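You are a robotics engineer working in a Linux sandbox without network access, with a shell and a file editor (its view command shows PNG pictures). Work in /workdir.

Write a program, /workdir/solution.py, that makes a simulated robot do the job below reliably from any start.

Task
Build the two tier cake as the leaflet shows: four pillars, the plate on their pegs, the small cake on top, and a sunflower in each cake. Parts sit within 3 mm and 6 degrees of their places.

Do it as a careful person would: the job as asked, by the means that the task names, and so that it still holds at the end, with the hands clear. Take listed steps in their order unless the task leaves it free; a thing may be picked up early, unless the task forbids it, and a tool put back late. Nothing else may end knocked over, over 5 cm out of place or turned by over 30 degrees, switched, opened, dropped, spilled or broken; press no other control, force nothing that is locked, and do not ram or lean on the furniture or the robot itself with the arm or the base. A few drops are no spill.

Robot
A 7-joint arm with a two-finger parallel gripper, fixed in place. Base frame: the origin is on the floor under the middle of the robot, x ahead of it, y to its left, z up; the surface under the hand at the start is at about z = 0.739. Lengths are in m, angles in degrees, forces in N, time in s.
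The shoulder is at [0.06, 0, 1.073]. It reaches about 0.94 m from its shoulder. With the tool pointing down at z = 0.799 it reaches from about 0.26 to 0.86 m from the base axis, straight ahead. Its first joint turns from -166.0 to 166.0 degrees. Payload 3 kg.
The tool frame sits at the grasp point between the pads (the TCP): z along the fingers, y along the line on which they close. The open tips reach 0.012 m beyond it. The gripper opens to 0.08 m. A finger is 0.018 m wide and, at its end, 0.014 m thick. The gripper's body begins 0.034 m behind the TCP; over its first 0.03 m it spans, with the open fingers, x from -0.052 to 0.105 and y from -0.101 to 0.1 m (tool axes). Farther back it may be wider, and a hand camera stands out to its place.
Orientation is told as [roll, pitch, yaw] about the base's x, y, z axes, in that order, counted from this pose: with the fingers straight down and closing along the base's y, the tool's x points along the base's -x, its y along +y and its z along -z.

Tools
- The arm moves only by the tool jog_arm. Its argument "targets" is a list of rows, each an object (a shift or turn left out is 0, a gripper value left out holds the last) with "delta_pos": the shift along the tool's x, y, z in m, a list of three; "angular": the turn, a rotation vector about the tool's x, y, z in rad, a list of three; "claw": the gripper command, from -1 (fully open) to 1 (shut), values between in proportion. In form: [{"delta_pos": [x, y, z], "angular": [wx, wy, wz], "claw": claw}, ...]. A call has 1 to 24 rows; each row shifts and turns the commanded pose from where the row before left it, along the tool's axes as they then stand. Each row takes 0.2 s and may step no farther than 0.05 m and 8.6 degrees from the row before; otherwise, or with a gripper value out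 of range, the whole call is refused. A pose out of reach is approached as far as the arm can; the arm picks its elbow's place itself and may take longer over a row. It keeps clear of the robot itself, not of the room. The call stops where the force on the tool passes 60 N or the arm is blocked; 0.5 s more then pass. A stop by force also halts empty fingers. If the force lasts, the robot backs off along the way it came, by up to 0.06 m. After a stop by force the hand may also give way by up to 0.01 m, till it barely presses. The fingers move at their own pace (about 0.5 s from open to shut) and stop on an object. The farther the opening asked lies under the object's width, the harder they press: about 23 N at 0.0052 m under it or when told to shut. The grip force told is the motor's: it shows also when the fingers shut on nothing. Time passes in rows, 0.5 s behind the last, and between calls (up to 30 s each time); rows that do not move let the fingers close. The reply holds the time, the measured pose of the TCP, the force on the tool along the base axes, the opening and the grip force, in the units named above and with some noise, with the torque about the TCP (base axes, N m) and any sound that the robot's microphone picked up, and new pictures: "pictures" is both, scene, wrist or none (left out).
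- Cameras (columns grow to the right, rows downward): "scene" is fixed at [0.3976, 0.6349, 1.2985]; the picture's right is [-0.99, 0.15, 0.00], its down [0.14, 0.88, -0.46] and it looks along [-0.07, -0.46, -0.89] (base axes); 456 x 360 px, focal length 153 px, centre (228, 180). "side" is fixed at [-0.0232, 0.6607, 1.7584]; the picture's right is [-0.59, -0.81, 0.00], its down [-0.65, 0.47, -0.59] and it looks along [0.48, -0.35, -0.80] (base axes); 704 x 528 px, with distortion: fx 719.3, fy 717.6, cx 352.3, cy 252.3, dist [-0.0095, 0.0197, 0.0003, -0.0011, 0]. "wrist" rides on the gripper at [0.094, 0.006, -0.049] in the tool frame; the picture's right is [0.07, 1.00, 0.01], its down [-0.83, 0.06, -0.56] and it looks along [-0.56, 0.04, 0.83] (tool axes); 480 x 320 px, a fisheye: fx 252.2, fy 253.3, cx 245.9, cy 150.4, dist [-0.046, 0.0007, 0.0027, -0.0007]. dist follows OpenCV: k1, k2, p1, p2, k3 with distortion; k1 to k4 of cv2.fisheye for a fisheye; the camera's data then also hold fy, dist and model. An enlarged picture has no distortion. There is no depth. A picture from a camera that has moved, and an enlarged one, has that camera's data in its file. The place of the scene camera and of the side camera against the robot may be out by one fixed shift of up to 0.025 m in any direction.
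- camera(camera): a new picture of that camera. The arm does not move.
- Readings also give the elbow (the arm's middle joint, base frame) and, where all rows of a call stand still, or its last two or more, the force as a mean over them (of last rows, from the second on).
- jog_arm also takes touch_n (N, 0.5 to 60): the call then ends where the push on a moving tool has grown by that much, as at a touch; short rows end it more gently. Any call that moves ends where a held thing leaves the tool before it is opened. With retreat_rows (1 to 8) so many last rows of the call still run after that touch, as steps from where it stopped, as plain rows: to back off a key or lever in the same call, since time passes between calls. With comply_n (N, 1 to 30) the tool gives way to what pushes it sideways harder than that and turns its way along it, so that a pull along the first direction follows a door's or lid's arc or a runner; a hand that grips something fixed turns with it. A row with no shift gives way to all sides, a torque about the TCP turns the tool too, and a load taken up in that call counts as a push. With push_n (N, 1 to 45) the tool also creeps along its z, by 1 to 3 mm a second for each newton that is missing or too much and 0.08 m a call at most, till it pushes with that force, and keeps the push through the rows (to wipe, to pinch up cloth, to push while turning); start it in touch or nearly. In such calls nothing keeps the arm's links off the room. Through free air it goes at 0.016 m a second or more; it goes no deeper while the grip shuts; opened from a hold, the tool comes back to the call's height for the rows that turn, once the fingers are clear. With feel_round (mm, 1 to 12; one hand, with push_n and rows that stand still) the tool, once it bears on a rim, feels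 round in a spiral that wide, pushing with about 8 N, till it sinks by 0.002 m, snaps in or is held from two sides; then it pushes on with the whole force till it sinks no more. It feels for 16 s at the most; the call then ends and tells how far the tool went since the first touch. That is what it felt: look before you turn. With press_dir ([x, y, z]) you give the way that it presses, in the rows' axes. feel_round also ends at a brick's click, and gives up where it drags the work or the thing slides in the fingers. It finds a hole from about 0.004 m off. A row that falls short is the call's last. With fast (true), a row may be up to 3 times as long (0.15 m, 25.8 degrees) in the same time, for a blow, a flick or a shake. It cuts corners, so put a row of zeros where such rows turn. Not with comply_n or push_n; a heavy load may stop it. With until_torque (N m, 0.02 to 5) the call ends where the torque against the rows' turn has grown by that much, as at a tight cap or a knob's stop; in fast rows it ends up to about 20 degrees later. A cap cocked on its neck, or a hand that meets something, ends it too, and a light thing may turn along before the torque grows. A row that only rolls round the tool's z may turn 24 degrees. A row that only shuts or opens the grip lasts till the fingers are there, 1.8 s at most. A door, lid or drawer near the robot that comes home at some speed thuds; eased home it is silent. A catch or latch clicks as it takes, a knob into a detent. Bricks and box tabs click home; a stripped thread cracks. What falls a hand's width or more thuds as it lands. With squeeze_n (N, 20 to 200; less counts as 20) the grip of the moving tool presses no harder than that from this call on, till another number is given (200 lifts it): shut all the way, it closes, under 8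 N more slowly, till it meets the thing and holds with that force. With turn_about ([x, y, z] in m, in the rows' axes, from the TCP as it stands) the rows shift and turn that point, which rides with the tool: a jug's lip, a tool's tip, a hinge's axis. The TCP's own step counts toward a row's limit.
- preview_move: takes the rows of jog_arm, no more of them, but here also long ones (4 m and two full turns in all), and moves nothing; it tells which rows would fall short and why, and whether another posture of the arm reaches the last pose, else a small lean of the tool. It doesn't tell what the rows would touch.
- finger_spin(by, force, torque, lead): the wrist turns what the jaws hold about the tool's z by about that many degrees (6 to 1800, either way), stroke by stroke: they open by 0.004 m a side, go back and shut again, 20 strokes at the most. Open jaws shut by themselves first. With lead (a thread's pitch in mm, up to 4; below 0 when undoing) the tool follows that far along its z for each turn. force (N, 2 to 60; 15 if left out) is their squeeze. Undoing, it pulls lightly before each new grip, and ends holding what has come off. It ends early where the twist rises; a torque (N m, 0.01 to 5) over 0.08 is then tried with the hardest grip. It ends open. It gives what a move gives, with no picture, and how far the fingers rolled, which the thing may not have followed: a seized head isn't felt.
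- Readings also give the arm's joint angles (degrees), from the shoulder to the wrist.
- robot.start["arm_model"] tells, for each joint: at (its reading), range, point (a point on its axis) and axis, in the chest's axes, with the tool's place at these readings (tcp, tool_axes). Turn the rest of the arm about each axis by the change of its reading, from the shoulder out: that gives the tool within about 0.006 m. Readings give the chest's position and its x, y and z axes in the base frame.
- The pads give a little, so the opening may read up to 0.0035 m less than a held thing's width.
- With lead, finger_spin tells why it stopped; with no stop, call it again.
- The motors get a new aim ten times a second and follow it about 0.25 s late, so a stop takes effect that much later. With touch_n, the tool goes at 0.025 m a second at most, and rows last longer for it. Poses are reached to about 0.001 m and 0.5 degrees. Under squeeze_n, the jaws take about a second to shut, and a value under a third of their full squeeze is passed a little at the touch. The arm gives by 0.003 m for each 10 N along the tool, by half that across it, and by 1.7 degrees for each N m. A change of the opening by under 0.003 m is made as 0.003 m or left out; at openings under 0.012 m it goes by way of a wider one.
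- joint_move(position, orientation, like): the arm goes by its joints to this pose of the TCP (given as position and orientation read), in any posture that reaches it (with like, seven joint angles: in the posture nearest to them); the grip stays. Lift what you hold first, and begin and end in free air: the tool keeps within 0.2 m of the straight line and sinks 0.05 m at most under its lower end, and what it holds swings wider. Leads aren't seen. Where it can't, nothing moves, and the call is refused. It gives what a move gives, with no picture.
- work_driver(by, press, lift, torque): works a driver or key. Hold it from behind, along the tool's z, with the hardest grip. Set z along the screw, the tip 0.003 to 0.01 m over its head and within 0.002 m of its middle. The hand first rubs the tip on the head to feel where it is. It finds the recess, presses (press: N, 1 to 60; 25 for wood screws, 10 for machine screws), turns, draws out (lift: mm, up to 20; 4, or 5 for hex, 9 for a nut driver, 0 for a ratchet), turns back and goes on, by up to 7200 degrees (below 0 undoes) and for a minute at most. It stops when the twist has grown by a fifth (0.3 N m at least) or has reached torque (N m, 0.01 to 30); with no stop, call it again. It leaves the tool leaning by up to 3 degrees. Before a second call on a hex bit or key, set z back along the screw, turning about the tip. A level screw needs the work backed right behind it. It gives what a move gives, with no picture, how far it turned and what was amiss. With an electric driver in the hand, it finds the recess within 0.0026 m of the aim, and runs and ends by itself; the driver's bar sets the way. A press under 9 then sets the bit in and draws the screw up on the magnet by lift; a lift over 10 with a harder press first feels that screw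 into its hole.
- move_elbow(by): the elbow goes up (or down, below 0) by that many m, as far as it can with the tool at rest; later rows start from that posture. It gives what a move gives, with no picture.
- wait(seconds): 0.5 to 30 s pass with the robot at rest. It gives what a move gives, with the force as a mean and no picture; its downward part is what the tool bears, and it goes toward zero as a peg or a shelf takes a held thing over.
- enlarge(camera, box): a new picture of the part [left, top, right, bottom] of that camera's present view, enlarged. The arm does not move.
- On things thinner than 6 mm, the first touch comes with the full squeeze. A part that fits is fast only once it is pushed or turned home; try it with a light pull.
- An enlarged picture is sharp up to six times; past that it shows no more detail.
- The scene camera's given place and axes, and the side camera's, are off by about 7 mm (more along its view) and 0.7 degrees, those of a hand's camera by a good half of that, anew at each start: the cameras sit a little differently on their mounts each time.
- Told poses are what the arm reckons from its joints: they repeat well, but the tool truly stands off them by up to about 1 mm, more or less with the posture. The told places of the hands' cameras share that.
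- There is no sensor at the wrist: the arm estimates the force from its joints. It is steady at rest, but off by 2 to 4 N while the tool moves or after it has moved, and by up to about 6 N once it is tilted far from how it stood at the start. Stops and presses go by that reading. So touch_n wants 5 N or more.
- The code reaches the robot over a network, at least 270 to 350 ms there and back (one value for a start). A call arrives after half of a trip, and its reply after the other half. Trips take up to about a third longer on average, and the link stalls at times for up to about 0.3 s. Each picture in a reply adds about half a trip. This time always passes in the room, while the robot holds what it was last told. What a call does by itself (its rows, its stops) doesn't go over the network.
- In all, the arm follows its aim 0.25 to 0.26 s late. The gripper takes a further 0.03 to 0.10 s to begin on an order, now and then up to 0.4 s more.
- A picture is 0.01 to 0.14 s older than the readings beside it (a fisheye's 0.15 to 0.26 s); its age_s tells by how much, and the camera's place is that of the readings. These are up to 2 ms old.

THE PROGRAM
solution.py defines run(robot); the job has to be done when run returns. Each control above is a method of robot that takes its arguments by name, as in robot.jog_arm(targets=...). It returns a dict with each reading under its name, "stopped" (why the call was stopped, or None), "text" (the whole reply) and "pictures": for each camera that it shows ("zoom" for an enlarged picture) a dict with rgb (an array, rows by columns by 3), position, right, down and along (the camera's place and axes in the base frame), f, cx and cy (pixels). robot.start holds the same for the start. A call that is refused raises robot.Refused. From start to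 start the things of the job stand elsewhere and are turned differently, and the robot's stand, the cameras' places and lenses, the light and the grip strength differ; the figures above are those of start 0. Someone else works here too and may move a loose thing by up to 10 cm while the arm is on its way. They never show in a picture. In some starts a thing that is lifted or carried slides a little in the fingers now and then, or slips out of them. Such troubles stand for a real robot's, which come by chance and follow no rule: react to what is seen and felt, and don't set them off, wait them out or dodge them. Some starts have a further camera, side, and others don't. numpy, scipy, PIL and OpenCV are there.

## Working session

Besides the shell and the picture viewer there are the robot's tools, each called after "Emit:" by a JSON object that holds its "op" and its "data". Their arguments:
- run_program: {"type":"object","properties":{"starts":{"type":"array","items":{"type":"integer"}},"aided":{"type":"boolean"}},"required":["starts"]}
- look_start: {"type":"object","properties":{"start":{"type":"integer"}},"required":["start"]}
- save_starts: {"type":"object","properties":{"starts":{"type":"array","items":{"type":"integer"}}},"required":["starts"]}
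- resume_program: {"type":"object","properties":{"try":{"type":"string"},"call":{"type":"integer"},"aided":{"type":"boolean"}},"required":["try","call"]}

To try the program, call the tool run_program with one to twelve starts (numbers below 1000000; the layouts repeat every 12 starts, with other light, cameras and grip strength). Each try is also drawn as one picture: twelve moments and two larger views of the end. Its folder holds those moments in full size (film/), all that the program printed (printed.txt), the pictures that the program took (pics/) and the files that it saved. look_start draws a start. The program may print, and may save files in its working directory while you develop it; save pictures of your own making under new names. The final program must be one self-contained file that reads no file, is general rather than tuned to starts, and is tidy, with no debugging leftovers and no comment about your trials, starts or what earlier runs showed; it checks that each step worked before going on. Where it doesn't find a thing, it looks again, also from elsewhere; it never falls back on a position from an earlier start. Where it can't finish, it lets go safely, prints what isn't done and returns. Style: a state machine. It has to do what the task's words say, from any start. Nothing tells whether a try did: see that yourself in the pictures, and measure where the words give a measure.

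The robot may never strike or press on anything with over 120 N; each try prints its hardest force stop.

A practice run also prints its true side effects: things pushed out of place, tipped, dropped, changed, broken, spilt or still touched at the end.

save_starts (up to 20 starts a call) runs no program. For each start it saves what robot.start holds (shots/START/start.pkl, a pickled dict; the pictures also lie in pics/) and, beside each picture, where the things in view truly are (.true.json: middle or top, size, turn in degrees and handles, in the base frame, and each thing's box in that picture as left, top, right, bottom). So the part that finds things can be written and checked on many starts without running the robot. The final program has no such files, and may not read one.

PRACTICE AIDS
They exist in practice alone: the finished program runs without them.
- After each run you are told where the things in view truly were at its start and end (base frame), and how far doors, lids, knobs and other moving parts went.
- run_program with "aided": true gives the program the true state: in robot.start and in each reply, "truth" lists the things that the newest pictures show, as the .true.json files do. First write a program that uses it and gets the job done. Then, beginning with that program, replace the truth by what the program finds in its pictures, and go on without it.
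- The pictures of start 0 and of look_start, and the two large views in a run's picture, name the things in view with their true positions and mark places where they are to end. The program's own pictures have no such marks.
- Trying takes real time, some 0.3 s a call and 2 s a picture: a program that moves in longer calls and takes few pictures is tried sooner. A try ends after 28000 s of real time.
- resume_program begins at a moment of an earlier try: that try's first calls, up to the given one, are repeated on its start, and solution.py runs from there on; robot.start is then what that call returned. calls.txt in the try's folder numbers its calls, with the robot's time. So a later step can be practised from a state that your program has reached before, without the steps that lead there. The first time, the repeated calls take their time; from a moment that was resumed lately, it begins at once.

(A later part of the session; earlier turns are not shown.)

```bash
cd /workdir && cat src/03_sight.py
```

```text
# ---------------------------------------------------------------------------------- outline fits

class View:
    """A picture of the wrist camera, with the pose from which it was taken."""

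    def __init__(self, picture, mount, bracket):
        axes = np.array([picture["right"], picture["down"], picture["along"]], float).T
        self.told = Pose(picture["position"], Rotation.from_matrix(axes).as_matrix())
        self.pose = self.told @ mount
        self.tool = self.told @ bracket.inverse()
        self.lens = Lens(picture)
        self.rgb = np.asarray(picture["rgb"], np.float32)
        self.free = np.zeros(self.rgb.shape[:2], np.uint8)
        self.free[3:-3, 3:-3] = 1
        self.cache = {}

    def pixels(self, points):
        return self.lens.pixels(self.pose.inward(points))

    def screen(self, hull):
        """Leaves out what a convex body hides."""
        ahead = hull[unit(self.pose.inward(hull))[:, 2] > 0.1]
        if len(ahead) > 2:
            cv2.fillConvexPoly(self.free, cv2.convexHull(self.pixels(ahead).astype(np.int32)), 0)

    def at(self, image, pixels):
        rows, columns = self.free.shape
        whole = np.rint(pixels).astype(int)
        return image[whole[..., 1].clip(0, rows - 1), whole[..., 0].clip(0, columns - 1)]

    def tint(self, name):
        if name not in self.cache:
            smooth = cv2.GaussianBlur(self.rgb, (0, 0), 0.8)
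            self.cache[name] = TINTS[name](*np.moveaxis(np.log(smooth + 40), 2, 0))
        return self.cache[name]

    def slopes(self, name, blur):
        """The height of the tint's steps along the columns and the rows."""
        if (name, blur) not in self.cache:
            down, right = np.gradient(cv2.GaussianBlur(self.tint(name), (0, 0), blur))
            self.cache[name, blur] = np.dstack([right, down]) * (2.5 * blur * self.free[..., None])
        return self.cache[name, blur]


class Lens:
    def __init__(self, picture):
        self.focal = np.array([picture["f"], picture.get("fy") or picture["f"]], float)
        self.centre = np.array([picture["cx"], picture["cy"]]) - 0.5
        self.fisheye = picture["dist"] if picture.get("model") == "fisheye" else None
        self.size = np.array(np.shape(picture["rgb"])[1::-1])

    def pixels(self, points):
        if self.fisheye is None:
            return self.centre + self.focal * points[..., :2] / np.maximum(points[..., 2:], 1e-3)
        angle = np.minimum(np.arctan2(norm(points[..., :2]), points[..., 2]), 1.4)
        bent = angle * np.polyval([*self.fisheye[::-1], 1], angle ** 2)
        return self.centre + self.focal * unit(points[..., :2]) * bent[..., None]


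class Trace:
    """The outline of one solid as it should show in one view."""
    CONTRAST = 0.12

    def __init__(self, solid, pose, scale, view):
        points, normals = solid.outline(np.linalg.solve(pose.R, view.pose.p - pose.p) / scale)
        self.solid, self.view = solid, view
        self.points, self.normals = pose.outward(points * scale), normals @ pose.R.T
        self.pixels = view.pixels(self.points)
        self.per_mm = view.pixels(self.points + MM * self.normals) - self.pixels

    def votes(self, shifts, blur):
        """How much of the outline meets an edge, for each shift in the picture."""
        blur = max(1, round(blur * (1 + self.solid.rough / 2)))
        slopes = self.view.at(self.view.slopes(self.solid.tint, blur), self.pixels[::2] + shifts[:, None])
        normals = unit(self.per_mm[::2])
        across = -(slopes * normals).sum(2)
        across = np.maximum(across, -self.solid.contrary * across)
        along = slopes[..., 0] * normals[:, 1] - slopes[..., 1] * normals[:, 0]
        return np.tanh(np.maximum(across - abs(along), 0) / (3 * self.CONTRAST)).sum(1)

    def find_edges(self, shift, window):
        """Notes how far outside each visible point the edge lies (mm), and how sure it is."""
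        seen = self.view.at(self.view.free, self.pixels + shift) > 0
        self.points, self.normals = self.points[seen], self.normals[seen]
        self.pixels, self.per_mm = self.pixels[seen], self.per_mm[seen]
        self.misses = self.sure = np.zeros(0)
        if not seen.any():
            return self
        step = 0.5 / norm(self.per_mm).mean()
        half = int((window + self.solid.rough) / step) + 2
        offsets = np.arange(-half - 8, half + 9) * step
        probes = (self.pixels + shift)[:, None] + self.per_mm[:, None] * offsets[:, None]
        tints = ndimage.map_coordinates(self.view.tint(self.solid.tint),
                                        [probes[..., 1], probes[..., 0]], order=1, mode="nearest")
        fall = -10 * ndimage.gaussian_filter1d(tints, 2.5, order=1)[:, 7:-7]
        fall = np.maximum(fall, -self.solid.contrary * fall)
        rows, peak = np.arange(len(fall)), fall[:, 1:-1].argmax(1) + 1
        before, top, after = fall[rows, peak - 1], fall[rows, peak], fall[rows, peak + 1]
        between = np.clip(0.5 * (after - before) / (2 * top - before - after + 1e-9), -1, 1)
        self.misses = (peak - 1 - half + between) * step + self.per_mm @ shift / norm(self.per_mm) ** 2
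        self.sure = np.clip(top / self.CONTRAST - 0.3, 0, 1) * (top >= np.maximum(before, after))
        return self

    def jacobian(self, frame):
        """How far (mm) the points move outward as the thing shifts (mm) and turns (degrees)."""
        normals = self.normals @ frame.R
        return np.hstack([normals, np.cross(frame.inward(self.points), normals) * DEG / MM])

    def squash_jacobian(self, centre, squash):
        """How far (mm) the points move outward as the squash changes."""
        arms = (centre - self.points) / MM
        return arms * (self.normals @ squash)[:, None] + self.normals * (arms @ squash)[:, None]


def squashed(pose, centre, squash):
    """The frame of a soft thing that is narrowed along the vector squash, by its length squared."""
    return Pose(centre, np.eye(3) - np.outer(squash, squash)) @ pose.shifted(-centre)


def nudged(pose, frame, step):
    """The pose after a shift (mm) and turn (degrees) in the given frame."""
    return frame @ Pose(step[:3] * MM, rotation(step[3:6] * DEG)) @ frame.inverse() @ pose


def best_shift(shape, pose, scale, view, within):
    """The shift in the picture, up to so many mm, at which the outline fits best, and its score."""
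    per_mm = view.lens.focal[0] * MM / max(view.pose.inward(pose.p)[2], 0.05)
    step = max(0.8, within / 14)
    offsets = np.arange(-(within // step), within // step + 1) * step * per_mm
    shifts = np.stack(np.meshgrid(offsets, offsets), axis=-1).reshape(-1, 2)
    traces = [Trace(solid, pose, scale, view) for solid in shape]
    votes = sum(trace.votes(shifts, 0.7 * step * per_mm) for trace in traces)
    return shifts[votes.argmax()], 2 * votes.max() / sum(len(trace.points) + 1 for trace in traces)


def robust_step(traces, jacobian, drift, spread, window):
    """One least squares step that ignores stray edges; each kind of outline may show a bit fat."""
    profiles = list(dict.fromkeys(trace.solid.profile for trace in traces))
    kinds = np.concatenate([np.full(len(t.misses), profiles.index(t.solid.profile)) for t in traces])
    rough = np.concatenate([np.full(len(t.misses), t.solid.rough) for t in traces])
    misses = np.concatenate([trace.misses for trace in traces])
    weights = np.concatenate([trace.sure for trace in traces]) / (0.4 + 0.4 * rough) ** 2
    rows = np.hstack([jacobian, np.eye(len(profiles))[kinds]])
    stiffness = np.r_[spread, np.full(len(profiles), 0.15)] ** -2.0
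    pull = stiffness * np.r_[drift, np.zeros(len(profiles))]
    trust = 1.0
    for softness in (2, 1, 0.5, 0.3, 0.2, 0.2, 0.2, 0.2):
        weighted = rows.T * (weights * trust)
        step = np.linalg.solve(weighted @ rows + np.diag(stiffness), weighted @ misses - pull)
        trust = 1 / (1 + ((misses - rows @ step) / (softness * window + rough)) ** 2)
    return step[:len(drift)]


@dataclass
class Fit:
    pose: Pose
    quality: float   # the share of the visible outline that lies on an edge
    traces: list

    @property
    def error(self):
        return np.minimum(abs(np.concatenate([[1.0]] + [trace.misses for trace in self.traces])), 0.6).mean()


def agreement(traces):
    hits = sum((t.sure * (abs(t.misses) < 0.6 + t.solid.rough)).sum() for t in traces)
    return hits / (sum(len(trace.misses) for trace in traces) + 5)


def fit(shape, scale, guesses, views, spread, within, frame=None, squash=np.zeros(3)):
    """Fits a shape to the views, starting from the most promising of the guessed poses.

    spread: how far the pose may lie off the guess (mm and degrees), in the axes of frame.
    within: how far (mm) to search for the outline in each view.
    squash: a guess at how a soft thing is narrowed about the origin of frame.
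    Of several views each may slip a little, since the arm does not know its pose exactly.
    """
    pivot = frame or Pose(guesses[0].p)
    starts = [(guess, [best_shift(shape, squashed(guess, pivot.p, squash), scale, view, within) for view in views])
              for guess in guesses]
    starts.sort(key=lambda start: -sum(score for _, score in start[1]))
    spread = np.r_[spread, np.full(3, 0.05), np.full(3 * len(views), 0.6 if len(views) > 1 else 0.01)]
    fits = []
    for pose, found in starts[:3]:
        shifts, drift = [shift for shift, _ in found], np.zeros(len(spread))
        pivot = frame or Pose(pose.p)
        for window in (2.5, 2.0, 1.5, 1.0, 0.8, None):
            soft = pivot.p, squash + drift[6:9]
            shown = squashed(pose, *soft)
            traces = [Trace(solid, shown.shifted(slip * MM), scale, view).find_edges(shift, window or 2.0)
                      for view, shift, slip in zip(views, shifts, drift[9:].reshape(-1, 3)) for solid in shape]
            if window:
                jacobian = np.vstack([np.c_[t.jacobian(pivot), t.squash_jacobian(*soft),
                                            np.kron([t.view is v for v in views], t.normals)] for t in traces])
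                step = robust_step(traces, jacobian, drift, spread, window)
                pose, drift, shifts = nudged(pose, pivot, step), drift + step, np.zeros((len(views), 2))
        fits.append(Fit(pose, agreement(traces), traces))
    return max(fits, key=lambda one: one.quality)


def calibrate(views, cake, scale, mount):
    """Finds the large cake's pose, the kit's scale and the camera's error on its bracket together."""
    shifts = [best_shift(LARGE_CAKE, cake, scale, view, 10)[0] for view in views]
    spread = [50, 50, 15, 0.1, 0.1, 20, 3, 3, 7, 0.5, 0.5, 0.5, 4]
    for window in (3.0, 2.5, 2.0, 1.5, 1.0, 0.8, 0.8):
        traces = [Trace(solid, cake, scale, view).find_edges(shift, window)
                  for view, shift in zip(views, shifts) for solid in LARGE_CAKE]
        pivot = Pose(cake.p)
        jacobian = np.vstack([np.c_[t.jacobian(pivot), -t.jacobian(t.view.pose),
                                    ((t.points - cake.p) * t.normals).sum(1) / MM / 100] for t in traces])
        drift = np.r_[0, 0, 0, swing(UP, cake.axis) / DEG,
                      mount.p / MM, rotation_vector(mount.R) / DEG, 100 * (scale - 1)]
        step = robust_step(traces, jacobian, drift, spread, window)
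        cake, mount = nudged(cake, pivot, step), mount @ nudged(Pose(), Pose(), step[6:])
        scale, shifts = scale * (1 + step[12] / 100), np.zeros((len(views), 2))
        for view in views:
            view.pose = view.told @ mount
    traces = [Trace(solid, cake, scale, view).find_edges(np.zeros(2), 2.0)
              for view in views for solid in LARGE_CAKE]
    return Fit(cake, agreement(traces), traces), scale, mount


def turned_to_marks(pose, scale, views, tint, count, rings):
    """The pose, turned about its axis so that x points at one of so many evenly spaced marks."""
    samples = 720 // count
    points = pose.outward(np.array([r * circle(count * samples) + z * UP for r, z in rings]) * MM * scale)
    tints = np.array([view.at(view.tint(tint), view.pixels(points)) for view in views])
    folded = ndimage.gaussian_filter1d(tints.reshape(-1, samples).mean(0), 7, mode="wrap")
    return pose @ Pose(R=yaw(2 * np.pi * folded.argmax() / (count * samples)))


def measured_icing(pose, scale, view):
    """The small cake's icing, with each strand at the angle at which it shows."""
    rings = np.array([r * circle(1440) + z * UP for r, z in ICING.profile[-3:]])
    tints = view.at(view.tint(ICING.tint), view.pixels(pose.outward(rings * MM * scale)))
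    iced = tints > (np.percentile(tints, 30) + np.percentile(tints, 85)) / 2
    share = ndimage.gaussian_filter1d(iced.mean(0), 18, mode="wrap")
    peaks = (share == ndimage.maximum_filter1d(share, 120, mode="wrap")) & (share > 0.3)
    return replace(ICING, angles=tuple(np.flatnonzero(peaks) * 2 * np.pi / len(share)))
```

```bash
cd /workdir && cat src/05_arm.py src/06_plan.py
```

```text
# ---------------------------------------------------------------------------------- arm and eye

def stance(pose):
    """A tool pose as bearing, reach, height, lean (two values) and twist of the wrist."""
    attitude = yaw(-bearing(pose.p)) @ pose.R @ FINGERS_DOWN
    lean = swing(UP, attitude[:, 2])
    twist = Pose(R=rotation(-lean) @ attitude).heading
    return np.r_[bearing(pose.p), reach(pose.p), pose.p[2], lean[:2], wrap(twist - 45 * DEG) + 45 * DEG]


def from_stance(angle, radius, z, lean_x=0.0, lean_y=0.0, twist=0.0):
    return Pose(polar(angle, radius, z),
                yaw(angle) @ rotation([lean_x, lean_y, 0]) @ yaw(twist) @ FINGERS_DOWN)


def wrist(tool):
    """Where the forearm ends."""
    return tool.outward(np.r_[0.088 * unit(tool.inward(SHOULDER)[:2]), -0.207])


def stretch(tool):
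    """How far the wrist is from the shoulder; the arm is straight at 0.719 m."""
    return norm(wrist(tool) - SHOULDER)


def back_bend(tool):
    """How far the hand is bent up from the forearm; past 35 degrees the elbow has to swing aside."""
    length = stretch(tool)
    slope = (np.arcsin((wrist(tool) - SHOULDER)[2] / length) - 12 * DEG
             - np.arccos(min(1, (length ** 2 + FOREARM ** 2 - UPPER_ARM ** 2) / (2 * FOREARM * length))))
    return np.arcsin(tool.axis @ yaw(bearing(wrist(tool))) @ (-np.sin(slope), 0, np.cos(slope)))


def route(start, goal, height, stride):
    """Poses, one a row, that lead up to a height, round the robot and down to the goal."""
    first, last = stance(start), stance(goal)
    raised = [np.r_[end[:2], max(height, end[2]), end[3:]] for end in (first, last)]
    for corner, end in zip(raised, (start, goal)):
        allowed = max(0.65, stretch(end) - 0.5 * (corner[2] - end.p[2]))   # a long arm folds as it rises
        corner[1] -= max(0, stretch(from_stance(*corner)) - allowed)
    stances = [first]
    for a, b in zip([first, *raised], [*raised, last]):
        change = b - a
        length = np.hypot(change[0] * max(a[1], b[1]), norm(change[1:3]))
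        lean = max(norm(a[3:5]), norm(b[3:5]))
        turn = abs(change[0] + change[5]) + norm(change[3:5]) + abs(change[0]) * lean
        count = int(np.ceil(max(length, 0.31 * turn) / stride - 1e-6))
        stances += list(np.linspace(a, b, count + 1)[1:])
    eased = ndimage.uniform_filter1d(np.array(stances + [last] * 2), 3, axis=0, mode="nearest")
    return [from_stance(*one) for one in eased]


def line(start, goal, step):
    turn = rotation_vector(start.R.T @ goal.R)
    count = int(max(norm(goal.p - start.p) / step, norm(turn) / (5 * DEG))) + 1
    return [Pose(start.p + share * (goal.p - start.p), start.R @ rotation(share * turn))
            for share in np.arange(1, count + 1) / count]


class Arm:
    ROW_TIME = 0.2
    PAD_GIVE = 0.13 * MM   # for each newton
    JAW_STEP = 3.2 * MM    # the jaws make no smaller move

    def __init__(self, robot):
        self.robot = robot
        self.note(robot.start)

    def note(self, reply):
        turned = Rotation.from_euler("xyz", reply["orientation"], degrees=True).as_matrix()
        self.pose = Pose(reply["position"], turned @ FINGERS_DOWN)
        self.force = np.array(reply["wrist_force"], float)
        self.gap, self.squeeze = reply["finger_gap"], reply["gripper_force"]
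        self.joints = reply["joint angles"]
        return reply.get("stopped")

    def rows(self, path):
        steps = [a.inverse() @ b for a, b in zip([self.pose] + path, path)]
        return [{"delta_pos": step.p.tolist(), "angular": rotation_vector(step.R).tolist()}
                for step in steps]

    def can_follow(self, path):
        thinned = path[::-(len(path) // 24 + 1)][::-1]
        try:
            return "fall short" not in self.robot.preview_move(targets=self.rows(thinned))["text"]
        except self.robot.Refused:
            return False

    def follow(self, path, **options):
        """Moves through the poses; returns why it was stopped, if it was."""
        for _ in range(6):
            rows = self.rows(path)
            stops = (self.note(self.robot.jog_arm(targets=rows[first:first + 24], **options))
                     for first in range(0, len(rows), 24))
            stopped = next(filter(None, stops), None)
            if not (stopped and "left the tool" in stopped and self.holds()):
                break
            nearest = np.argmin([norm(pose.outward(0.1 * X) - self.pose.outward(0.1 * X)) for pose in path])
            path = line(self.pose, path[nearest], 0.01) + path[nearest + 1:]
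        return stopped

    def slide(self, goal, speed, **options):
        return self.follow(line(self.pose, goal, speed * self.ROW_TIME), **options)

    def settle(self, goal, point=np.zeros(3), within=0.3 * MM):
        """Nudges the sticking joints until a point that rides with the tool stands over its goal."""
        for attempt in range(10):
            lack = goal.outward(point) - self.pose.outward(point)
            if norm(lack * (1, 1, 0.3)) < within * (1 + attempt / 8):
                break
            aim = self.pose.shifted(lack)
            self.follow([aim.shifted(1.5 * MM * UP), aim, aim, aim])

    def raise_elbow(self):
        """Brings back an elbow that has wandered off to one side; the tool stays where it is."""
        if abs(self.joints[2]) > 20:
            angles = Rotation.from_matrix(self.pose.R @ FINGERS_DOWN).as_euler("xyz", degrees=True)
            like = [min(bearing(self.pose.p) / DEG, 95), self.joints[1], 0, *self.joints[3:]]
            with suppress(self.robot.Refused):
                self.note(self.robot.joint_move(position=self.pose.p.tolist(), orientation=angles.tolist(),
                                                like=[float(angle) for angle in like]))

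    def rest(self):
        self.note(self.robot.wait(seconds=0.5))

    def set_gap(self, gap):
        """Sends the jaws to that gap, at their gentle pace, and waits until they stand."""
        rows = [{"claw": float(np.clip(1 - gap / 0.04, -1, 1))}] + [{"delta_pos": [0, 0, 0]}] * 2
        for _ in range(3):
            self.note(self.robot.jog_arm(targets=rows, squeeze_n=20))
            if self.gap > gap - self.JAW_STEP:
                break
        for _ in range(6):
            before = self.gap
            self.rest()
            if abs(self.gap - before) < 0.3 * MM and self.gap > gap - 1.5 * MM:
                break

    def close_on(self, gap, force):
        """Closes to that gap, and a step further if the thing is too soft to bear that force."""
        self.set_gap(gap)
        if self.squeeze < 0.8 * force:
            self.set_gap(max(self.JAW_STEP, gap - self.JAW_STEP))

    def holds(self):
        """Whether something still presses on the pads; a light grip may read as none for a moment."""
        for _ in range(2):
            if self.squeeze < 0.9:
                self.rest()
        return self.squeeze >= 0.9


class Eye:
    """The wrist camera."""

    def __init__(self, robot, arm):
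        self.robot, self.arm = robot, arm
        view = View(robot.camera(camera="wrist")["pictures"]["wrist"], Pose(), Pose())
        self.lens = view.lens
        self.bracket = arm.pose.inverse() @ view.told   # where the camera is said to sit on the tool
        self.mount = Pose()                             # how it truly sits against that

    def pixels(self, tool, points):
        return self.lens.pixels((tool @ self.bracket @ self.mount).inward(points))

    def look(self, points=None, margin=0.0):
        """A picture, enlarged to the given points and a margin (m) round them where they allow it."""
        self.arm.rest()
        box = None
        if points is not None:
            around = points[:, None] + margin * np.vstack([np.eye(3), -np.eye(3)])
            pixels = self.pixels(self.arm.pose, around.reshape(-1, 3)).clip(0, self.lens.size)
            side = max(int(np.ptp(pixels, axis=0).max()), 80)
            if side < self.lens.size[1]:
                corner = np.clip((pixels.min(0) + pixels.max(0) - side) // 2, 0, self.lens.size - side)
                box = [int(value) for value in (*corner, *(corner + side))]
        if box:
            picture = self.robot.enlarge(camera="wrist", box=box)["pictures"]["zoom"]
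        else:
            picture = self.robot.camera(camera="wrist")["pictures"]["wrist"]
        view = View(picture, self.mount, self.bracket)
        for hull in finger_hulls(self.arm.gap):
            view.screen(view.tool.outward(hull))
        return view


# ------------------------------------------------------------------------------ parts and grips

@dataclass(frozen=True, eq=False)
class Kind:
    """A kind of part, how to see it and how to hold it; sizes are nominal."""
    name: str
    shape: tuple
    round_shape: tuple    # for searching: it looks the same however it is turned about its axis
    height: float
    middle: float         # the height of what the chart shows of it
    tilts: tuple          # by about how many degrees it may lie tilted when it has fallen
    width: float          # where it is held
    slack: float          # how much wider the jaws open
    pinch: float          # how far under the width they are sent at first
    force: float          # with how much it is to be held
    tips: float           # how high the finger tips stand on the part
    press: float          # how far past its seat it is lowered; a squeezed ring won't pass its post
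    aside: float = 0.0    # how far from its axis the grip is
    roll: float = 0.0     # by how much the outer finger of such a grip is rolled downward
    leans: tuple = (0,)   # by how many degrees the hand may lean against its axis
    marks: tuple = ()     # what tells its turn: tint, count, and the rings that they lie on
    turns: int = 24       # in how many ways round it may be seated
    play: tuple = (0.01, 1.5, 1.5, 2, 3, 2)   # how far it shifts in the hand; x is the line of sight

    @property
    def soft(self):
        return self.force < 10

    def hull(self, pose, scale):
        return pose.outward(np.vstack([solid.hull() for solid in self.shape]) * scale)

    def pivot(self, pose, scale):
        return Pose(pose.outward(self.middle * scale * UP))

    def close_shape(self, pose, scale, view):
        """Its shape with the details that tell its tilt in the hand."""
        if self is SMALL_CAKE:
            return self.shape + (measured_icing(pose, scale, view),)
        return {FLOWER: self.shape + (STEM,), PILLAR: WHOLE_PILLAR + (PILLAR_TOP,)}.get(self, self.shape)


FLOWER = Kind("sunflower", FLOWER_SHAPE, ROUND_FLOWER, height=51.3 * MM, middle=42 * MM, tilts=(23, 47, 68),
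              width=34.2 * MM, slack=12 * MM, pinch=5.3 * MM, force=3.1, tips=43.1 * MM, press=-0.5 * MM,
              leans=(0, 12, 22, 30, 37, 44, 52, 60, 68), marks=("yellow", 11, ((42, 41.5), (43, 41.5))))
OVERTURNED = Kind("overturned sunflower", placed(FLOWER_BACK + FLOWER_SHAPE[1:], FACE_DOWN),
                  placed(FLOWER_BACK + ROUND_FLOWER[1:], FACE_DOWN), height=51.3 * MM, middle=10 * MM,
                  tilts=(23, 47, 68), width=8 * MM, slack=16 * MM, pinch=4 * MM, force=10, tips=31 * MM,
                  press=0.0, leans=(30, 37, 44, 52, 60, 68), marks=("yellow", 11, ((42, 10), (43, 10))))
PILLAR = Kind("pillar", PILLAR_SHAPE, WHOLE_PILLAR, height=97.6 * MM, middle=62 * MM, tilts=(65, 90, 115),
              width=20 * MM, slack=14 * MM, pinch=5 * MM, force=12, tips=77 * MM, press=0.2 * MM,
              leans=(0, 20, 40, 55, 70, 90))
PLATE = Kind("plate", PLATE_SHAPE, PLATE_RIM, height=37.5 * MM, middle=5 * MM, tilts=(15, 30),
             width=20.5 * MM, slack=16 * MM, pinch=6 * MM, force=12, tips=17 * MM, press=0.8 * MM,
             leans=(0, 12, 22), marks=("dark", 4, ((62, 6), (64, 6))), turns=4,
             play=(1, 1.5, 1.5, 2, 3, 2))
SMALL_CAKE = Kind("small cake", SMALL_CAKE_SHAPE, SMALL_CAKE_SHAPE, height=56 * MM, middle=30 * MM,
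                  tilts=(15, 30), width=49.5 * MM, slack=10 * MM, pinch=8.2 * MM, force=7.8, tips=23 * MM,
                  press=-34 * MM, aside=38.3 * MM, roll=25 * DEG, play=(0.6, 0.6, 1.5, 2.5, 1.2, 1),
                  marks=("white", 12, ((30, 55), (38, 53), (46, 48))), turns=12)


@dataclass(frozen=True, eq=False)
class Step:
    """A step of the leaflet."""
    name: str
    kind: Kind
    seat: np.ndarray   # where the part's foot belongs, from the top of the large cake's tube
    depth: float       # how far it slides into or onto what takes it


LOWER_STEPS = (
    Step("sunflower in the large cake", FLOWER, -32.5 * MM * UP, 33 * MM),
    *(Step(f"{name} pillar", PILLAR, PEG_CIRCLE[k] - 32.4 * MM * UP, 33 * MM)
      for name, k in (("far", 0), ("left", 1), ("right", 3), ("near", 2))))
PLATE_STEP = Step("plate on the pillars", PLATE, 59 * MM * UP, 6.5 * MM)
CAKE_STEP = Step("small cake on the plate", SMALL_CAKE, 65 * MM * UP, 34 * MM)
STEPS = (*LOWER_STEPS, PLATE_STEP, CAKE_STEP, Step("sunflower in the small cake", FLOWER, 89 * MM * UP, 8 * MM))

HAND = np.vstack([lattice((-52, -101, -100), (38, 101, -34), 15),
                  lattice((38, -25, -85), (115, 35, -34), 15),
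                  lattice((-50, -50, -290), (50, 50, -100), 30)]) * MM
WRIST = 0.06 * unit(lattice((-1, -1, -1), (1, 1, 1), 1.5))


def grips(kind, part, scale, table):
    """The tool poses that hold a part, each with a cost for leaning, the more so with the camera low."""
    fingers = np.vstack(finger_hulls(kind.width))
    if part.tilt > 70 * DEG:
        uphill = part.R.T @ UP
        headings = np.arctan2(uphill[1], uphill[0]) + np.array([0, np.pi])
    else:
        headings = np.arange(0, 360, 15) * DEG
    for lean, side in product(np.unique(np.outer(kind.leans, (-1, 1))) * DEG, (1, -1) if kind.aside else (0,)):
        attitude = rotation(lean * Y - side * kind.roll * X) @ FINGERS_DOWN
        if kind in (PILLAR, OVERTURNED):
            grasp = (kind.tips * scale + 12 * MM) * UP
        else:
            corner = np.array([9 * np.sign(-lean), 0, 12]) * MM
            along = corner * (min(1, abs(lean) / (40 * DEG)), 0, 1)
            grasp = (-(attitude @ along)[0], side * kind.aside * scale, kind.tips * scale - (attitude @ corner)[2])
        for heading in headings:
            tool = part @ Pose(R=yaw(heading)) @ Pose(grasp, attitude)
            lowest = tool.outward(fingers)[:, 2].min()
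            yield tool.shifted(max(0, table + 1 * MM - lowest) * UP), 3 * lean ** 2 + max(lean, -3 * lean)


def laying_down(held, scale):
    """The lowest tool pose, from a point on the table, that lays an overturned flower on its side."""
    tipped = swing(UP, FINGERS_DOWN @ held.axis)
    tool = Pose(R=rotation(105 * DEG * unit(tipped) - tipped) @ FINGERS_DOWN)
    flower = OVERTURNED.hull(tool @ held, scale)
    lowest = np.vstack([flower, tool.outward(HAND)])[:, 2].min()
    return tool.shifted(-np.r_[flower.mean(0)[:2] / 2, lowest - 2 * MM])


def fit_part(kind, scale, guess, views, spread, within, frame=None):
    """Fits a part that stands free; a grip may have left a soft one a little oval."""
    fits = [fit(kind.shape, scale, [guess], views, spread, within, frame)]
    if kind.soft and fits[0].quality < 0.75:
        fits += [fit(kind.shape, scale, [guess], views, spread, within, frame, 0.22 * guess.R @ way)
                 for way in circle(3)]
    return max(fits, key=lambda one: one.quality + 0.08 * (one is fits[0]))


def fit_loose(wanted, scale, middle, views):
    """Fits a part that may lie any way round its rough middle; gives its kind as it lies, and the fit."""
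    fits = []
    for kind, fallen in product((wanted, OVERTURNED) if wanted is FLOWER else (wanted,), (False, True)):
        guesses = [middle.shifted(-kind.middle * scale * UP)]
        if fallen:
            guesses = [nudged(guesses[0], middle, np.r_[0, 0, 0, tilt * way])
                       for tilt in kind.tilts for way in circle(min(36, 4 + tilt // 2))]
        pose = fit(kind.round_shape, scale, guesses, views, [20, 20, 20, 8, 8, 5], 24, middle).pose
        if kind.marks:
            pose = turned_to_marks(pose, scale, views, *kind.marks)
        fits.append((kind, fit_part(kind, scale, pose, views, [5, 5, 5, 5, 5, 2], 1, middle)))
        if fits[-1][1].quality > 0.8:
            break
    return max(fits, key=lambda one: one[1].quality)


def fit_held(kind, shape, scale, held, view, gap):
    """Fits a part that is squeezed to that gap; it may have slid or swivelled between the pads."""
    pads = view.tool @ Pose(8 * MM * UP)
    sight = pads @ Pose(R=rotation(swing(X, unit(pads.inward(view.pose.p)))))
    squashes, slides, enough = [np.zeros(3)], [0], 0.7
    if kind.soft:
        squash = max(0.01, 1.02 - gap / (kind.width * scale)) ** 0.5 * Y
        squashes, slides, enough = [pads.R @ yaw(skew * DEG) @ squash for skew in (-15, 15)], (0, 4, 8), 0.8
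    fits = []
    for moves in ([(0, 0)], product(slides, range(-30, 31, 5))):
        guesses = [nudged(view.tool @ held, pads, np.r_[0, 0, 0, swivel * Y]).shifted(-slide * MM * UP)
                   for slide, swivel in moves]
        fits += [fit(shape, scale, guesses, [view], kind.play, 7, sight, squash) for squash in squashes]
        found = min(fits, key=lambda one: one.error)
        if found.quality > enough:
            break
    unmoved = found if kind.soft else fit(shape, scale, [view.tool @ held], [view], [0.1] * 6, 0, sight)
    return unmoved if unmoved.error < found.error + 0.02 else found


def strain(tool):
    """How awkward a tool pose is for the arm."""
    _, _, _, lean_x, lean_y, twist = stance(tool)
    if stretch(tool) > 0.7185 or abs(twist - 45 * DEG) > 150 * DEG:
        return np.inf
    return (6 * ramp(stretch(tool), 0.69, 0.7185) ** 2 + 0.2 * abs(twist) + lean_x ** 2 + 0.5 * lean_y ** 2
            + ramp(abs(twist - 45 * DEG), 135 * DEG, 150 * DEG) + 12 * ramp(back_bend(tool), 0, 35 * DEG) ** 2)


class Terrain:
    """How high things stand over each cell of a chart."""
    MARGINS = (0.0, 0.009, 0.018, 0.03)

    def __init__(self, chart, hulls):
        self.chart = chart
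        heights = reduce(chart.raised, hulls, chart.fixtures)
        self.grown = [ndimage.maximum_filter(heights, 1 + 2 * round(margin / chart.CELL))
                      for margin in self.MARGINS]

    def room(self, points):
        """About how far the points keep from everything, up to the widest margin."""
        cells = tuple(self.chart.cells(points).T)
        over = [points[:, 2] - heights[cells] for heights in self.grown]
        return min(self.MARGINS[-1], *(np.maximum(gap, margin).min()
                                       for gap, margin in zip(over, (-np.inf, *self.MARGINS))))

    def crowding(self, tool, gap):
        hand = self.room(np.vstack([tool.outward(HAND), wrist(tool) + WRIST]))
        fingers = self.room(tool.outward(np.vstack(finger_hulls(gap))))
        return 10 * (1 - hand / self.MARGINS[-1]) ** 2 + 3 * ramp(fingers, 0, -0.03)
```

View /workdir/runs/068_start166/film.png

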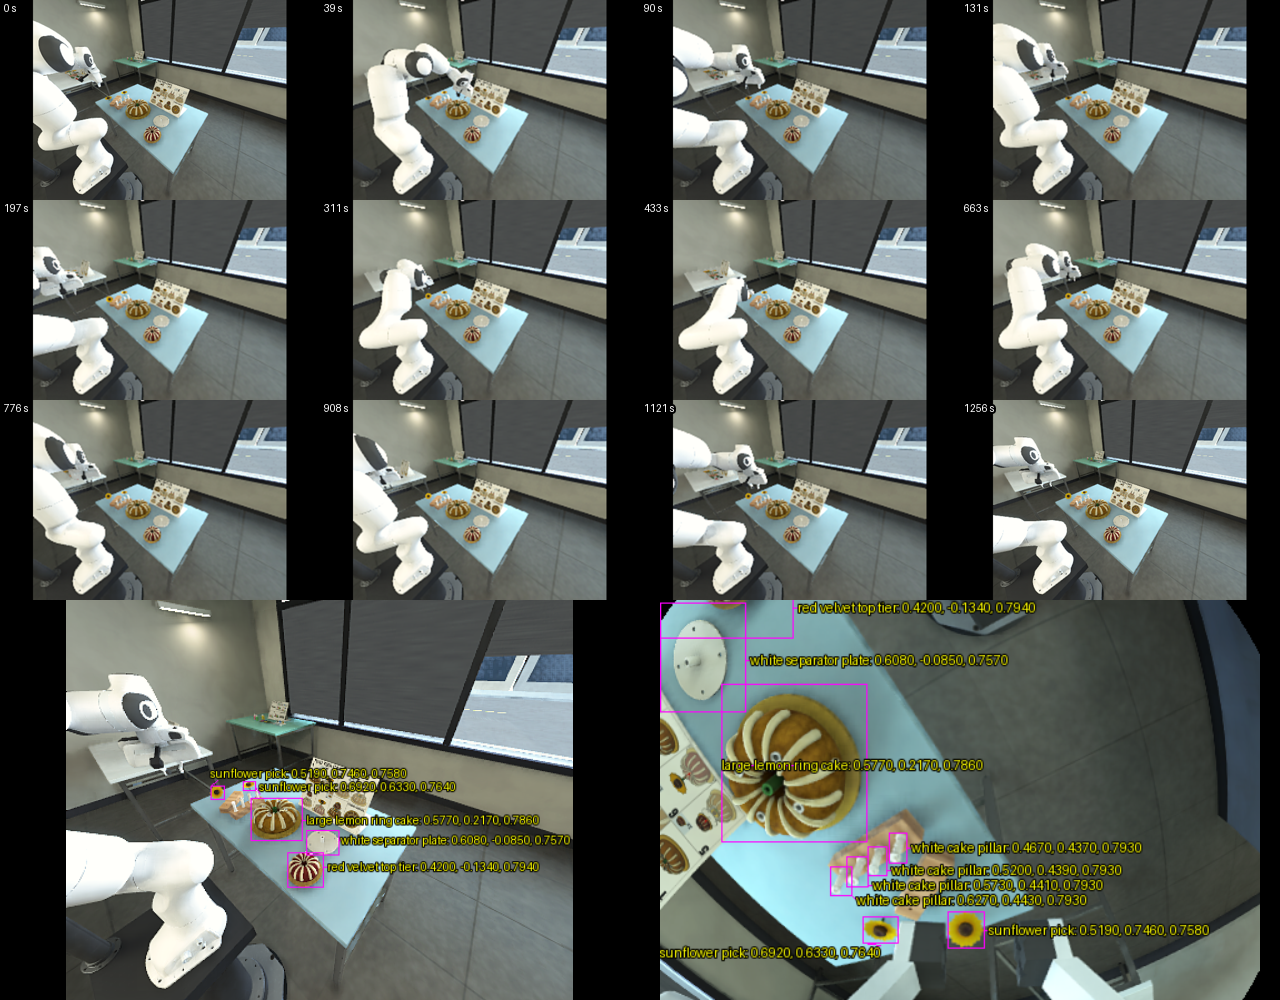

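```bash
cd /workdir && cat dev/hooks.py; cat tools/mont.py; cat tools/lg; cat tools/ed.py; ls runs/068_start166/pics | grep png | tr '\n' ' ' | sed 's/.png//g;s/_zoom/z/g;s/_wrist/w/g'
```

```text
# ======================= DEV HOOKS =======================
import pickle as _pk, time as _time, traceback as _tb
np.set_printoptions(precision=2,suppress=True,linewidth=250)
_LOG=[]; _CLK=[0.]; _TRUTH={}
def _say(*a): _LOG.append('%6.1f '%_CLK[0]+' '.join(str(x) for x in a))
_print=print
def print(*a): _say('PRINT',*a)
class _Rec:
    def __init__(s,r): s.r=r; s.start=r.start; s.Refused=r.Refused; s.tape=[('start',None,s.strip(r.start))]; s.truth(r.start)
    def strip(s,r): return dict(r,pictures={k:{a:b for a,b in p.items() if a!='rgb'} for k,p in r.get('pictures',{}).items()})
    def truth(s,r):
        for t in r.get('truth') or []:
            L=_TRUTH.setdefault(t['name'],[]); c=np.array(t['centre'])
            if not any(norm(c-x)<.0016 for x in L):
                L.append(c)
                if _CLK[0]>0: _say('    true',t['name'],t['centre'],'yaw',t['yaw'],'tilt',t['tilt'],t['foot_top_z'])
    def __getattr__(s,n):
        def call(**k):
            r=getattr(s.r,n)(**k); s.tape.append((n,k,s.strip(r))); _CLK[0]=r.get('clock',_CLK[0])
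            if 'position' in r:
                extra=[l for l in r['text'].split('\n') if l.split(':')[0] not in('clock','position','orientation','wrist_force','moment','finger_gap','gripper_force','joint angles','elbow','chest position','chest axes','mean force','stops so far',"joints allow a turn about the tool's z of")]
                _say(' #%d'%(len(s.tape)-1),n[:4],len(k.get('targets',[])),{a:b for a,b in k.items() if a not in('targets','position','orientation','like')} or '',r['position'],r['orientation'],'F',r['wrist_force'],'gap',r['finger_gap'],r['gripper_force'],(r['stopped'] or '')[:60],[e for e in extra if not e.startswith('stopped')] or '','j%d,%d'%(r['joint angles'][0],r['joint angles'][2]))
            elif n=='preview_move' and 'short' in r['text']: _say('  preview',r['text'][:200])
            s.truth(r); return r
        return call
def _report(F):
    d={}
    for t in F.traces: d.setdefault(t.solid.profile[0][0],[]).append(t)
    return f"q {F.quality:.2f} p {F.pose.p*1e3} tilt {swing(UP,F.pose.axis)[:2]/DEG} hd {F.pose.heading/DEG:.1f} "+' '.join(f"{k}:{agreement(v):.2f}/{sum(len(t.sure) for t in v)}" for k,v in d.items())
_sq=squashed; _SQ=[0]
def squashed(p,c,s): _SQ[0]=s; return _sq(p,c,s)
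_fit=fit; _NF=[0]; _ONFIT=[]; _GF=[]
def fit(shape,scale,guesses,views,*a,**k):
    import sys
    F=_fit(shape,scale,guesses,views,*a,**k); _NF[0]+=1; who=sys._getframe(1).f_code.co_name.replace('fit_held','check_grip')
    if who=='fit_part': who=sys._getframe(3).f_code.co_name
    who=who.replace('fit_loose','inspect')
    F.sq=_SQ[0]@_SQ[0]
    if len(a)<4 or not np.any(a[3]): _say('  fit%d'%_NF[0],who,_report(F),'moved',(F.pose.p-guesses[0].p)*1e3)
    if who=='check_grip': _GF.append((F.error,_NF[0],F.sq,F.quality))
    for f in _ONFIT: f(_NF[0],who,F,(shape,scale,guesses,views)+a,k)
    return F
_fp=fit_part
def fit_part(*a):
    n=_NF[0]; F=_fp(*a)
    if _NF[0]>n+1: _say('  dented',_report(F),'sq %.3f'%F.sq)
    return F
def _wrap(name):
    f=getattr(Job,name)
    def g(s,*a,**k):
        if name!='check_grip':
            _say('STATE',name,s.step and s.step.name,'call',len(s.robot.tape)-1)
            if name in('find','carry','insert','release','pick','verify','recover'):
                d={k:v for k,v in s.__dict__.items() if k not in('robot','arm','eye','chart','spots','built','unhook','shape','kind')}; d['_over']=s.kind is OVERTURNED; d['_ang']=s.shape and getattr(s.shape[-1],'angles',())
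                _SNAP[len(s.robot.tape)-1]=(name,_flat(d),_flat({k.name:v for k,v in s.spots.items()}),_flat({STEPS.index(k):v for k,v in s.built.items()}),_flat(s.eye.mount),_flat(s.eye.bracket),s.chart and (s.chart.fixtures,s.chart.clearings))
        r=f(s,*a,**k)
        if name=='calibrate': _say('  CAL',s.cake.p*1e3,s.cake.heading/DEG,'S %.4f'%s.scale,'table %.4f'%s.table,s.eye.mount.p*1e3,rotation_vector(s.eye.mount.R)/DEG)
        if name=='sweep':
            for kk,sp in s.spots.items(): _say('  SPOTS',kk.name,[(p.p*1e3).round().astype(int).tolist() for p in sp])
        if name=='check_grip' and s.held: _say('  held',s.held.p*1e3,'axis',s.held.axis[:2]/DEG,'tcp in part',s.held.inverse().p*1e3/s.scale,'err %.2f fit%d sq %.3f q %.2f'%min(_GF),'%d/%d'%(_GF.index(min(_GF)),len(_GF))); _GF.clear()
        return r
    g.__name__=name; setattr(Job,name,g)
_SNAP={}
def _flat(x): return ('P',x.p,x.R) if isinstance(x,Pose) else {k:_flat(v) for k,v in x.items()} if isinstance(x,dict) else [_flat(v) for v in x] if isinstance(x,list) else x
def _full(x): return Pose(x[1],x[2]) if isinstance(x,tuple) and len(x)==3 and isinstance(x[0],str) else {k:_full(v) for k,v in x.items()} if isinstance(x,dict) else [_full(v) for v in x] if isinstance(x,list) else x
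for _n,_f in list(vars(Job).items()):
    if _n=='check_grip' or (callable(_f) and (_f.__doc__ or '').split(':')[0].isupper()): _wrap(_n)
def _resume(rec,blob):
    name,d,spots,built,mount,bracket,fix=_pk.loads(__import__('zlib').decompress(blob))
    rec.start=rec.wait(seconds=.5)
    j=Job(rec); j.__dict__.update(_full(d)); j.spots={k:_full(spots[k.name]) for k in(FLOWER,PILLAR,PLATE,SMALL_CAKE)}
    j.built={STEPS[k]:_full(v) for k,v in built.items()}; j.eye.mount=_full(mount); j.eye.bracket=_full(bracket)
    j.chart=Chart([],j.table,j.scale); j.chart.fixtures,j.chart.clearings=fix if isinstance(fix,tuple) else (fix,[]); j.kind=OVERTURNED if getattr(j,'_over',0) else j.step.kind; j.unhook=getattr(j,name)
    j.shape=j.kind.shape+(replace(ICING,angles=j._ang),) if getattr(j,'_ang',0) else j.kind.shape if j.kind is SMALL_CAKE else j.kind.close_shape(0,0,0)
    return j
_START=Job
def run(robot):
    rec=_Rec(robot)
    try: _START(rec).run()
    except StopIteration: pass
    except Exception: _say('CRASH',_tb.format_exc())
    finally:
        if not hasattr(type(robot),'offline_tape'):
            open('log.txt','w').write('\n'.join(_LOG)+'\n'); _pk.dump(rec.tape,open('tape.pkl','wb')); _pk.dump(_SNAP,open('snap.pkl','wb'))
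import sys
from PIL import Image, ImageDraw
# usage: mont.py out ncols width files...
out,n,W=sys.argv[1],int(sys.argv[2]),int(sys.argv[3])
fs=sys.argv[4:]
ims=[Image.open(f).convert('RGB') for f in fs]
ims=[im.resize((W,int(im.height*W/im.width)),Image.LANCZOS) for im in ims]
h=max(i.height for i in ims)
M=Image.new('RGB',(W*n,h*((len(ims)+n-1)//n)))
for i,im in enumerate(ims):
    ImageDraw.Draw(im).text((3,3),'/'.join(fs[i].split('/')[-3:])[-40:],fill=(255,0,255))
    M.paste(im,((i%n)*W,(i//n)*h))
M.save(out)
#!/bin/bash
# lg run [from-pattern] [to-pattern]
sed -n "/${2:-CAL}/,\${p;/${3:-ZZZ}/q}" /workdir/runs/$1/log.txt | sed -E "s/ wait 0 .* gap/ w/; s/stopped in row ([0-9]+): the held thing left.*/LEFT r\1/; s/stopped in row ([0-9]+): the force on the tool changed.*/TOUCH r\1/; s/\{'touch_n': ([0-9]+)\}/t\1/; s/ +j-?[0-9]+,-?[0-9]+$//; s/\['stops so.*N'\]//; s/, / /g; s/  +/ /g; s/ jog_//" | awk '/ w /{printf " |%s %s",$4,$5; next}{printf "\n%s",substr($0,1,170)}END{print ""}'
def sub(f,a,b):
    f='/workdir/'+f; s=open(f).read(); assert s.count(a)==1,(f,s.count(a),a[:60]); open(f,'w').write(s.replace(a,b))
def between(f,a,z,b):
    f='/workdir/'+f; s=open(f).read(); assert s.count(a)==1,(f,s.count(a),a[:60]); i=s.index(a); j=s.index(z,i+len(a)) if z else len(s); open(f,'w').write(s[:i]+b+s[j:])
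BASE,SHAPES,SIGHT,FIND,ARM,PLAN,JOB=['src/'+n+'.py' for n in '01_base 02_shapes 03_sight 04_find 05_arm 06_plan 07_job'.split()]
000_scene 000_side 000w 001w 004w 008w 012w 017z 021z 025z 029z 033z 036z 040z 044z 048z 053z 058w 062w 066w 069w 074w 078w 083w 087w 090w 095w 100w 105w 109z 112z 119z 136w 139w 142w 146w 149w 152w 157w 160w 163w 167w 170w 175w 179w 182w 186z 190z 193z 196z 200z 206z 213w 216w 219w 223w 226w 229w 232w 236w 240w 243w 246w 249w 252w 257w 260w 263w 267z 270z 274z 281z 297w 300w 303w 306w 310w 314w 317w 320w 323w 326w 330w 334w 337z 340z 344z 351z 366w 369w 372w 375w 379w 383w 386w 389w 392w 395w 398w 403w 406w 410w 413z 417z 420z 427z 443w 446w 449w 452w 455w 459w 462w 466w 469w 472w 475w 478w 481w 485w 490w 493w 496z 499z 502z 510z 524w 528w 531w 534w 537w 541w 544w 547w 550w 553w 557w 561w 564z 567z 570z 577z 591w 594w 597w 600w 603w 607w 610w 614w 617w 620w 623w 626w 630w 633w 636z 639z 643z 650z 664w 667w 670w 674w 677w 680w 684w 687w 690w 693w 696w 699w 702w 706w 709w 713w 718z 721z 724z 731z 
```

```bash
cd /workdir && P=runs/068_start166/pics; python tools/mont.py /tmp/m.png 4 320 $P/109_zoom.png $P/119_zoom.png $P/186_zoom.png $P/190_zoom.png $P/193_zoom.png $P/196_zoom.png $P/200_zoom.png $P/206_zoom.png $P/270_zoom.png $P/274_zoom.png $P/281_zoom.png $P/731_zoom.png
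```

```text
(no output)
```

View /tmp/m.png

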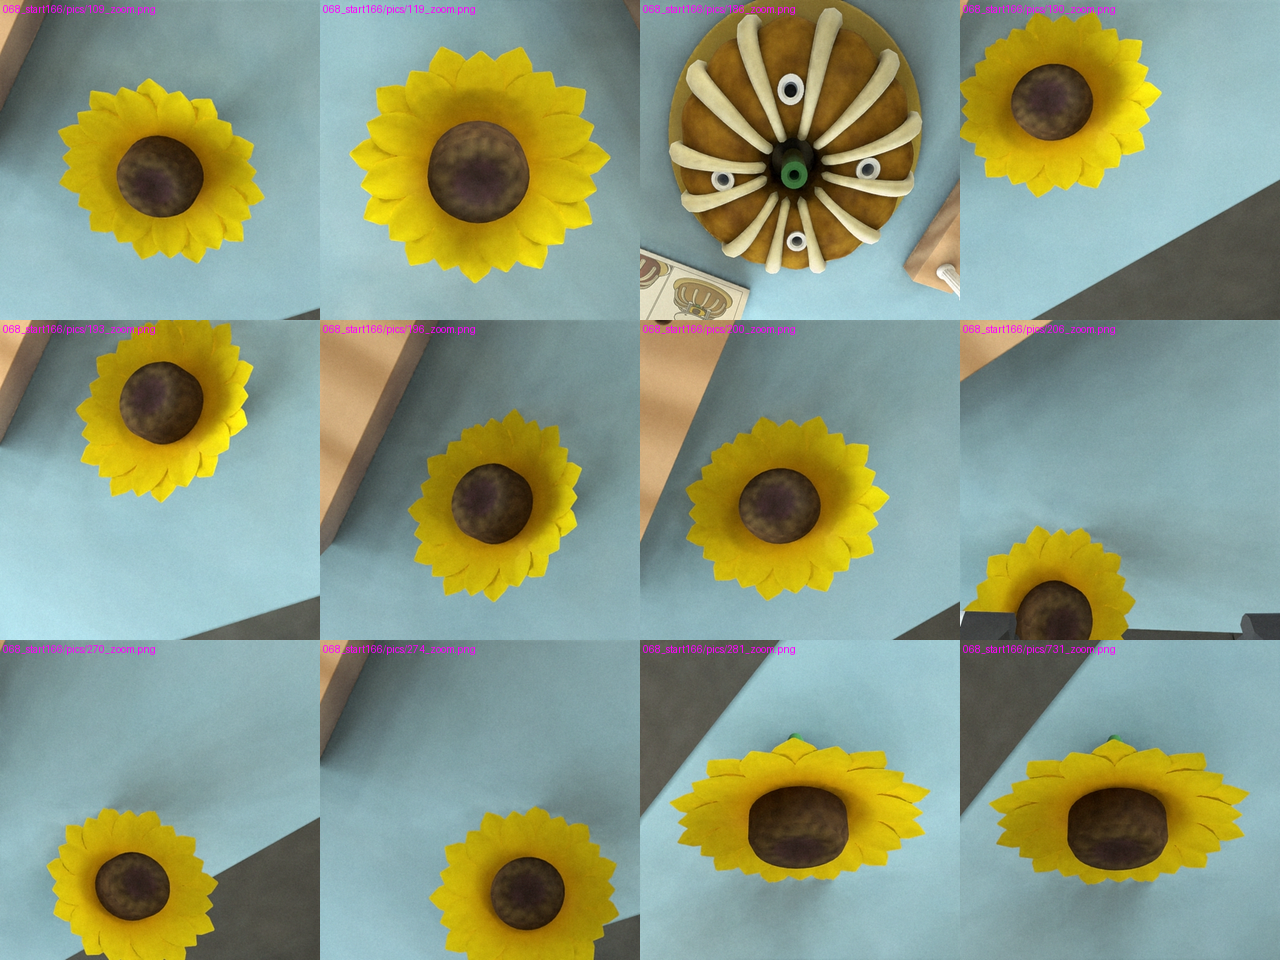

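```bash
cd /workdir && for s in 167 169; do ls runs/068_start$s/pics | grep png | tr '\n' ' ' | sed 's/.png//g;s/_zoom/z/g;s/_wrist/w/g' | cut -c280-620; echo; done; cat dev/insp.py dev/replay.py | head -80
```

```text
224z 227z 237z 244z 247z 250z 254z 260z 267z 272z 274z 277z 283z 289z 292z 296z 299z 305z 313z 317z 319z 322z 334z 340z 344z 347z 351z 357z 364w 368z 371w 374w 381w 387z 390z 393z 396z 403z 413w 422w 425w 428w 431w 435w 438w 442w 445w 449w 452w 455w 458w 462w 465w 468z 472z 475z 480w 483w 486w 489w 492w 496w 500w 503w 507w 510w 513w 516w 5

232z 236z 247z 253z 256z 260z 264z 270z 278z 283z 285z 289z 299z 306z 309z 312z 315z 322z 329z 335z 337z 340z 347z 354z 357z 360z 363z 370z 377w 381z 384w 388w 393w 399z 402z 405z 410z 417z 425w 432z 435w 438w 442w 448z 451z 455z 458z 465z 480w 483w 486w 489w 493w 496w 499w 504w 507w 510w 513w 516w 520w 524w 527z 531z 534z 537z 542w 545w 5

import sys,re; sys.path.insert(0,'/workdir/dev'); exec(open('/workdir/dev/lib.py').read())
from replay import Tape
def inspections(pat,kindname='sunflower',tname='sunflower pick'):
    for D in sorted(glob.glob('/workdir/runs/'+pat)):
        try: snap=pickle.load(open(D+'/snap.pkl','rb')); T=Tape(D)
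        except Exception: continue
        calls=[int(x) for x in re.findall(r'STATE .* call (\d+)',open(D+'/log.txt').read())]
        pics=[i for i,t in enumerate(T.t) if i and t[2].get('pictures')]
        for c,(name,d,spots,built,mount,bracket,fix) in sorted(snap.items()):
            if name!='find' or STEPS[len(built)].kind.name!=kindname: continue
            end=min([x for x in calls if x>c]+[10**6]); I=[i for i in pics if c<i<=end]
            for sp,pair in zip(spots[kindname],zip(I[::2],I[1::2])):
                def load(pair=pair,mount=mount,bracket=bracket,T=T,pics=pics):
                    V=[]
                    for i in pair:
                        v=View(dict(list(T.t[i][2]['pictures'].values())[0],rgb=cv2.imread(T.files[pics.index(i)])[...,::-1]),Pose(*mount[1:]),Pose(*bracket[1:]))
                        for h in finger_hulls(T.t[i-1][2]['finger_gap']): v.screen(v.tool.outward(h))
                        V.append(v)
                    return V
                tr=[t for i in pair for t in T.t[i][2].get('truth') or [] if t['name']==tname]
                tr=min(tr[::-1],key=lambda t:norm((sp[1]-t['centre'])[:2])) if tr else None
                yield D.split('/')[-1],pair[0],Pose(*sp[1:]),d['scale'],tr,load
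if __name__=='__main__':
    for run,i,sp,S,tr,load in inspections('0[3-5]*'):
        if tr and tr['tilt']>15 and norm((sp.p-tr['centre'])[:2])<.12:
            k,F=fit_loose(FLOWER,S,FLOWER.pivot(sp,S),load())
            print(run,i,'tilt',tr['tilt'],'spot off %.0f'%(norm((sp.p-tr['centre'])[:2])*1e3),k.name[:4],'q %.2f'%F.quality,'tilt %.0f'%(F.pose.tilt/DEG),'err %.0f'%(norm(F.pose.outward(UP*k.height*S/2)-tr['centre'])*1e3),flush=True)
"""replay(folder, onfit, code=None): runs a try's program again on its recorded replies"""
import pickle, glob, cv2, sys, types, numpy as np
class Tape:
    offline_tape=True
    class Refused(Exception): pass
    def __init__(s,D):
        s.t=pickle.load(open(D+'/tape.pkl','rb')); s.i=0; s.start=s.t[0][2]
        s.files=[f for f in sorted(glob.glob(D+'/pics/*.png'),key=lambda f:int(f.split('/')[-1].split('_')[0])) if '/000_' not in f]; s.k=0; s.last=s.start
    def __getattr__(s,n):
        def call(**k):
            pic=n in('camera','enlarge')
            if s.i+1>=len(s.t): raise StopIteration
            while n=='wait' and s.i+2<len(s.t) and s.t[s.i+1][0] in('jog_arm','preview_move','joint_move'): s.i+=1
            if not pic and s.t[s.i+1][0]!=n: return s.last if n!='preview_move' else {'text':''}
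            s.i+=1
            while pic and s.t[s.i][0] not in('camera','enlarge'):
                s.i+=1
                if s.i>=len(s.t): raise StopIteration
            r=s.t[s.i][2]
            if 'position' in r: s.last=r
            r=dict(r,pictures={a:dict(p) for a,p in r['pictures'].items()})
            for p in r['pictures'].values(): p['rgb']=cv2.imread(s.files[s.k])[...,::-1]; s.k+=1
            return r
        return call
def current(): return ''.join(open(f).read() for f in sorted(glob.glob('/workdir/src/*.py')))+open('/workdir/dev/hooks.py').read()
def module(code):
    m=types.ModuleType('sol'); sys.modules['sol']=m; exec(compile(code,'sol','exec'),m.__dict__); return m
def replay(D,onfit=None,code=None,prep=None):
    m=module(code or open(D+'/solution.py').read())
    if onfit: m._ONFIT.append(onfit)
    if prep: prep(m)
    m.run(Tape(D)); return m
```

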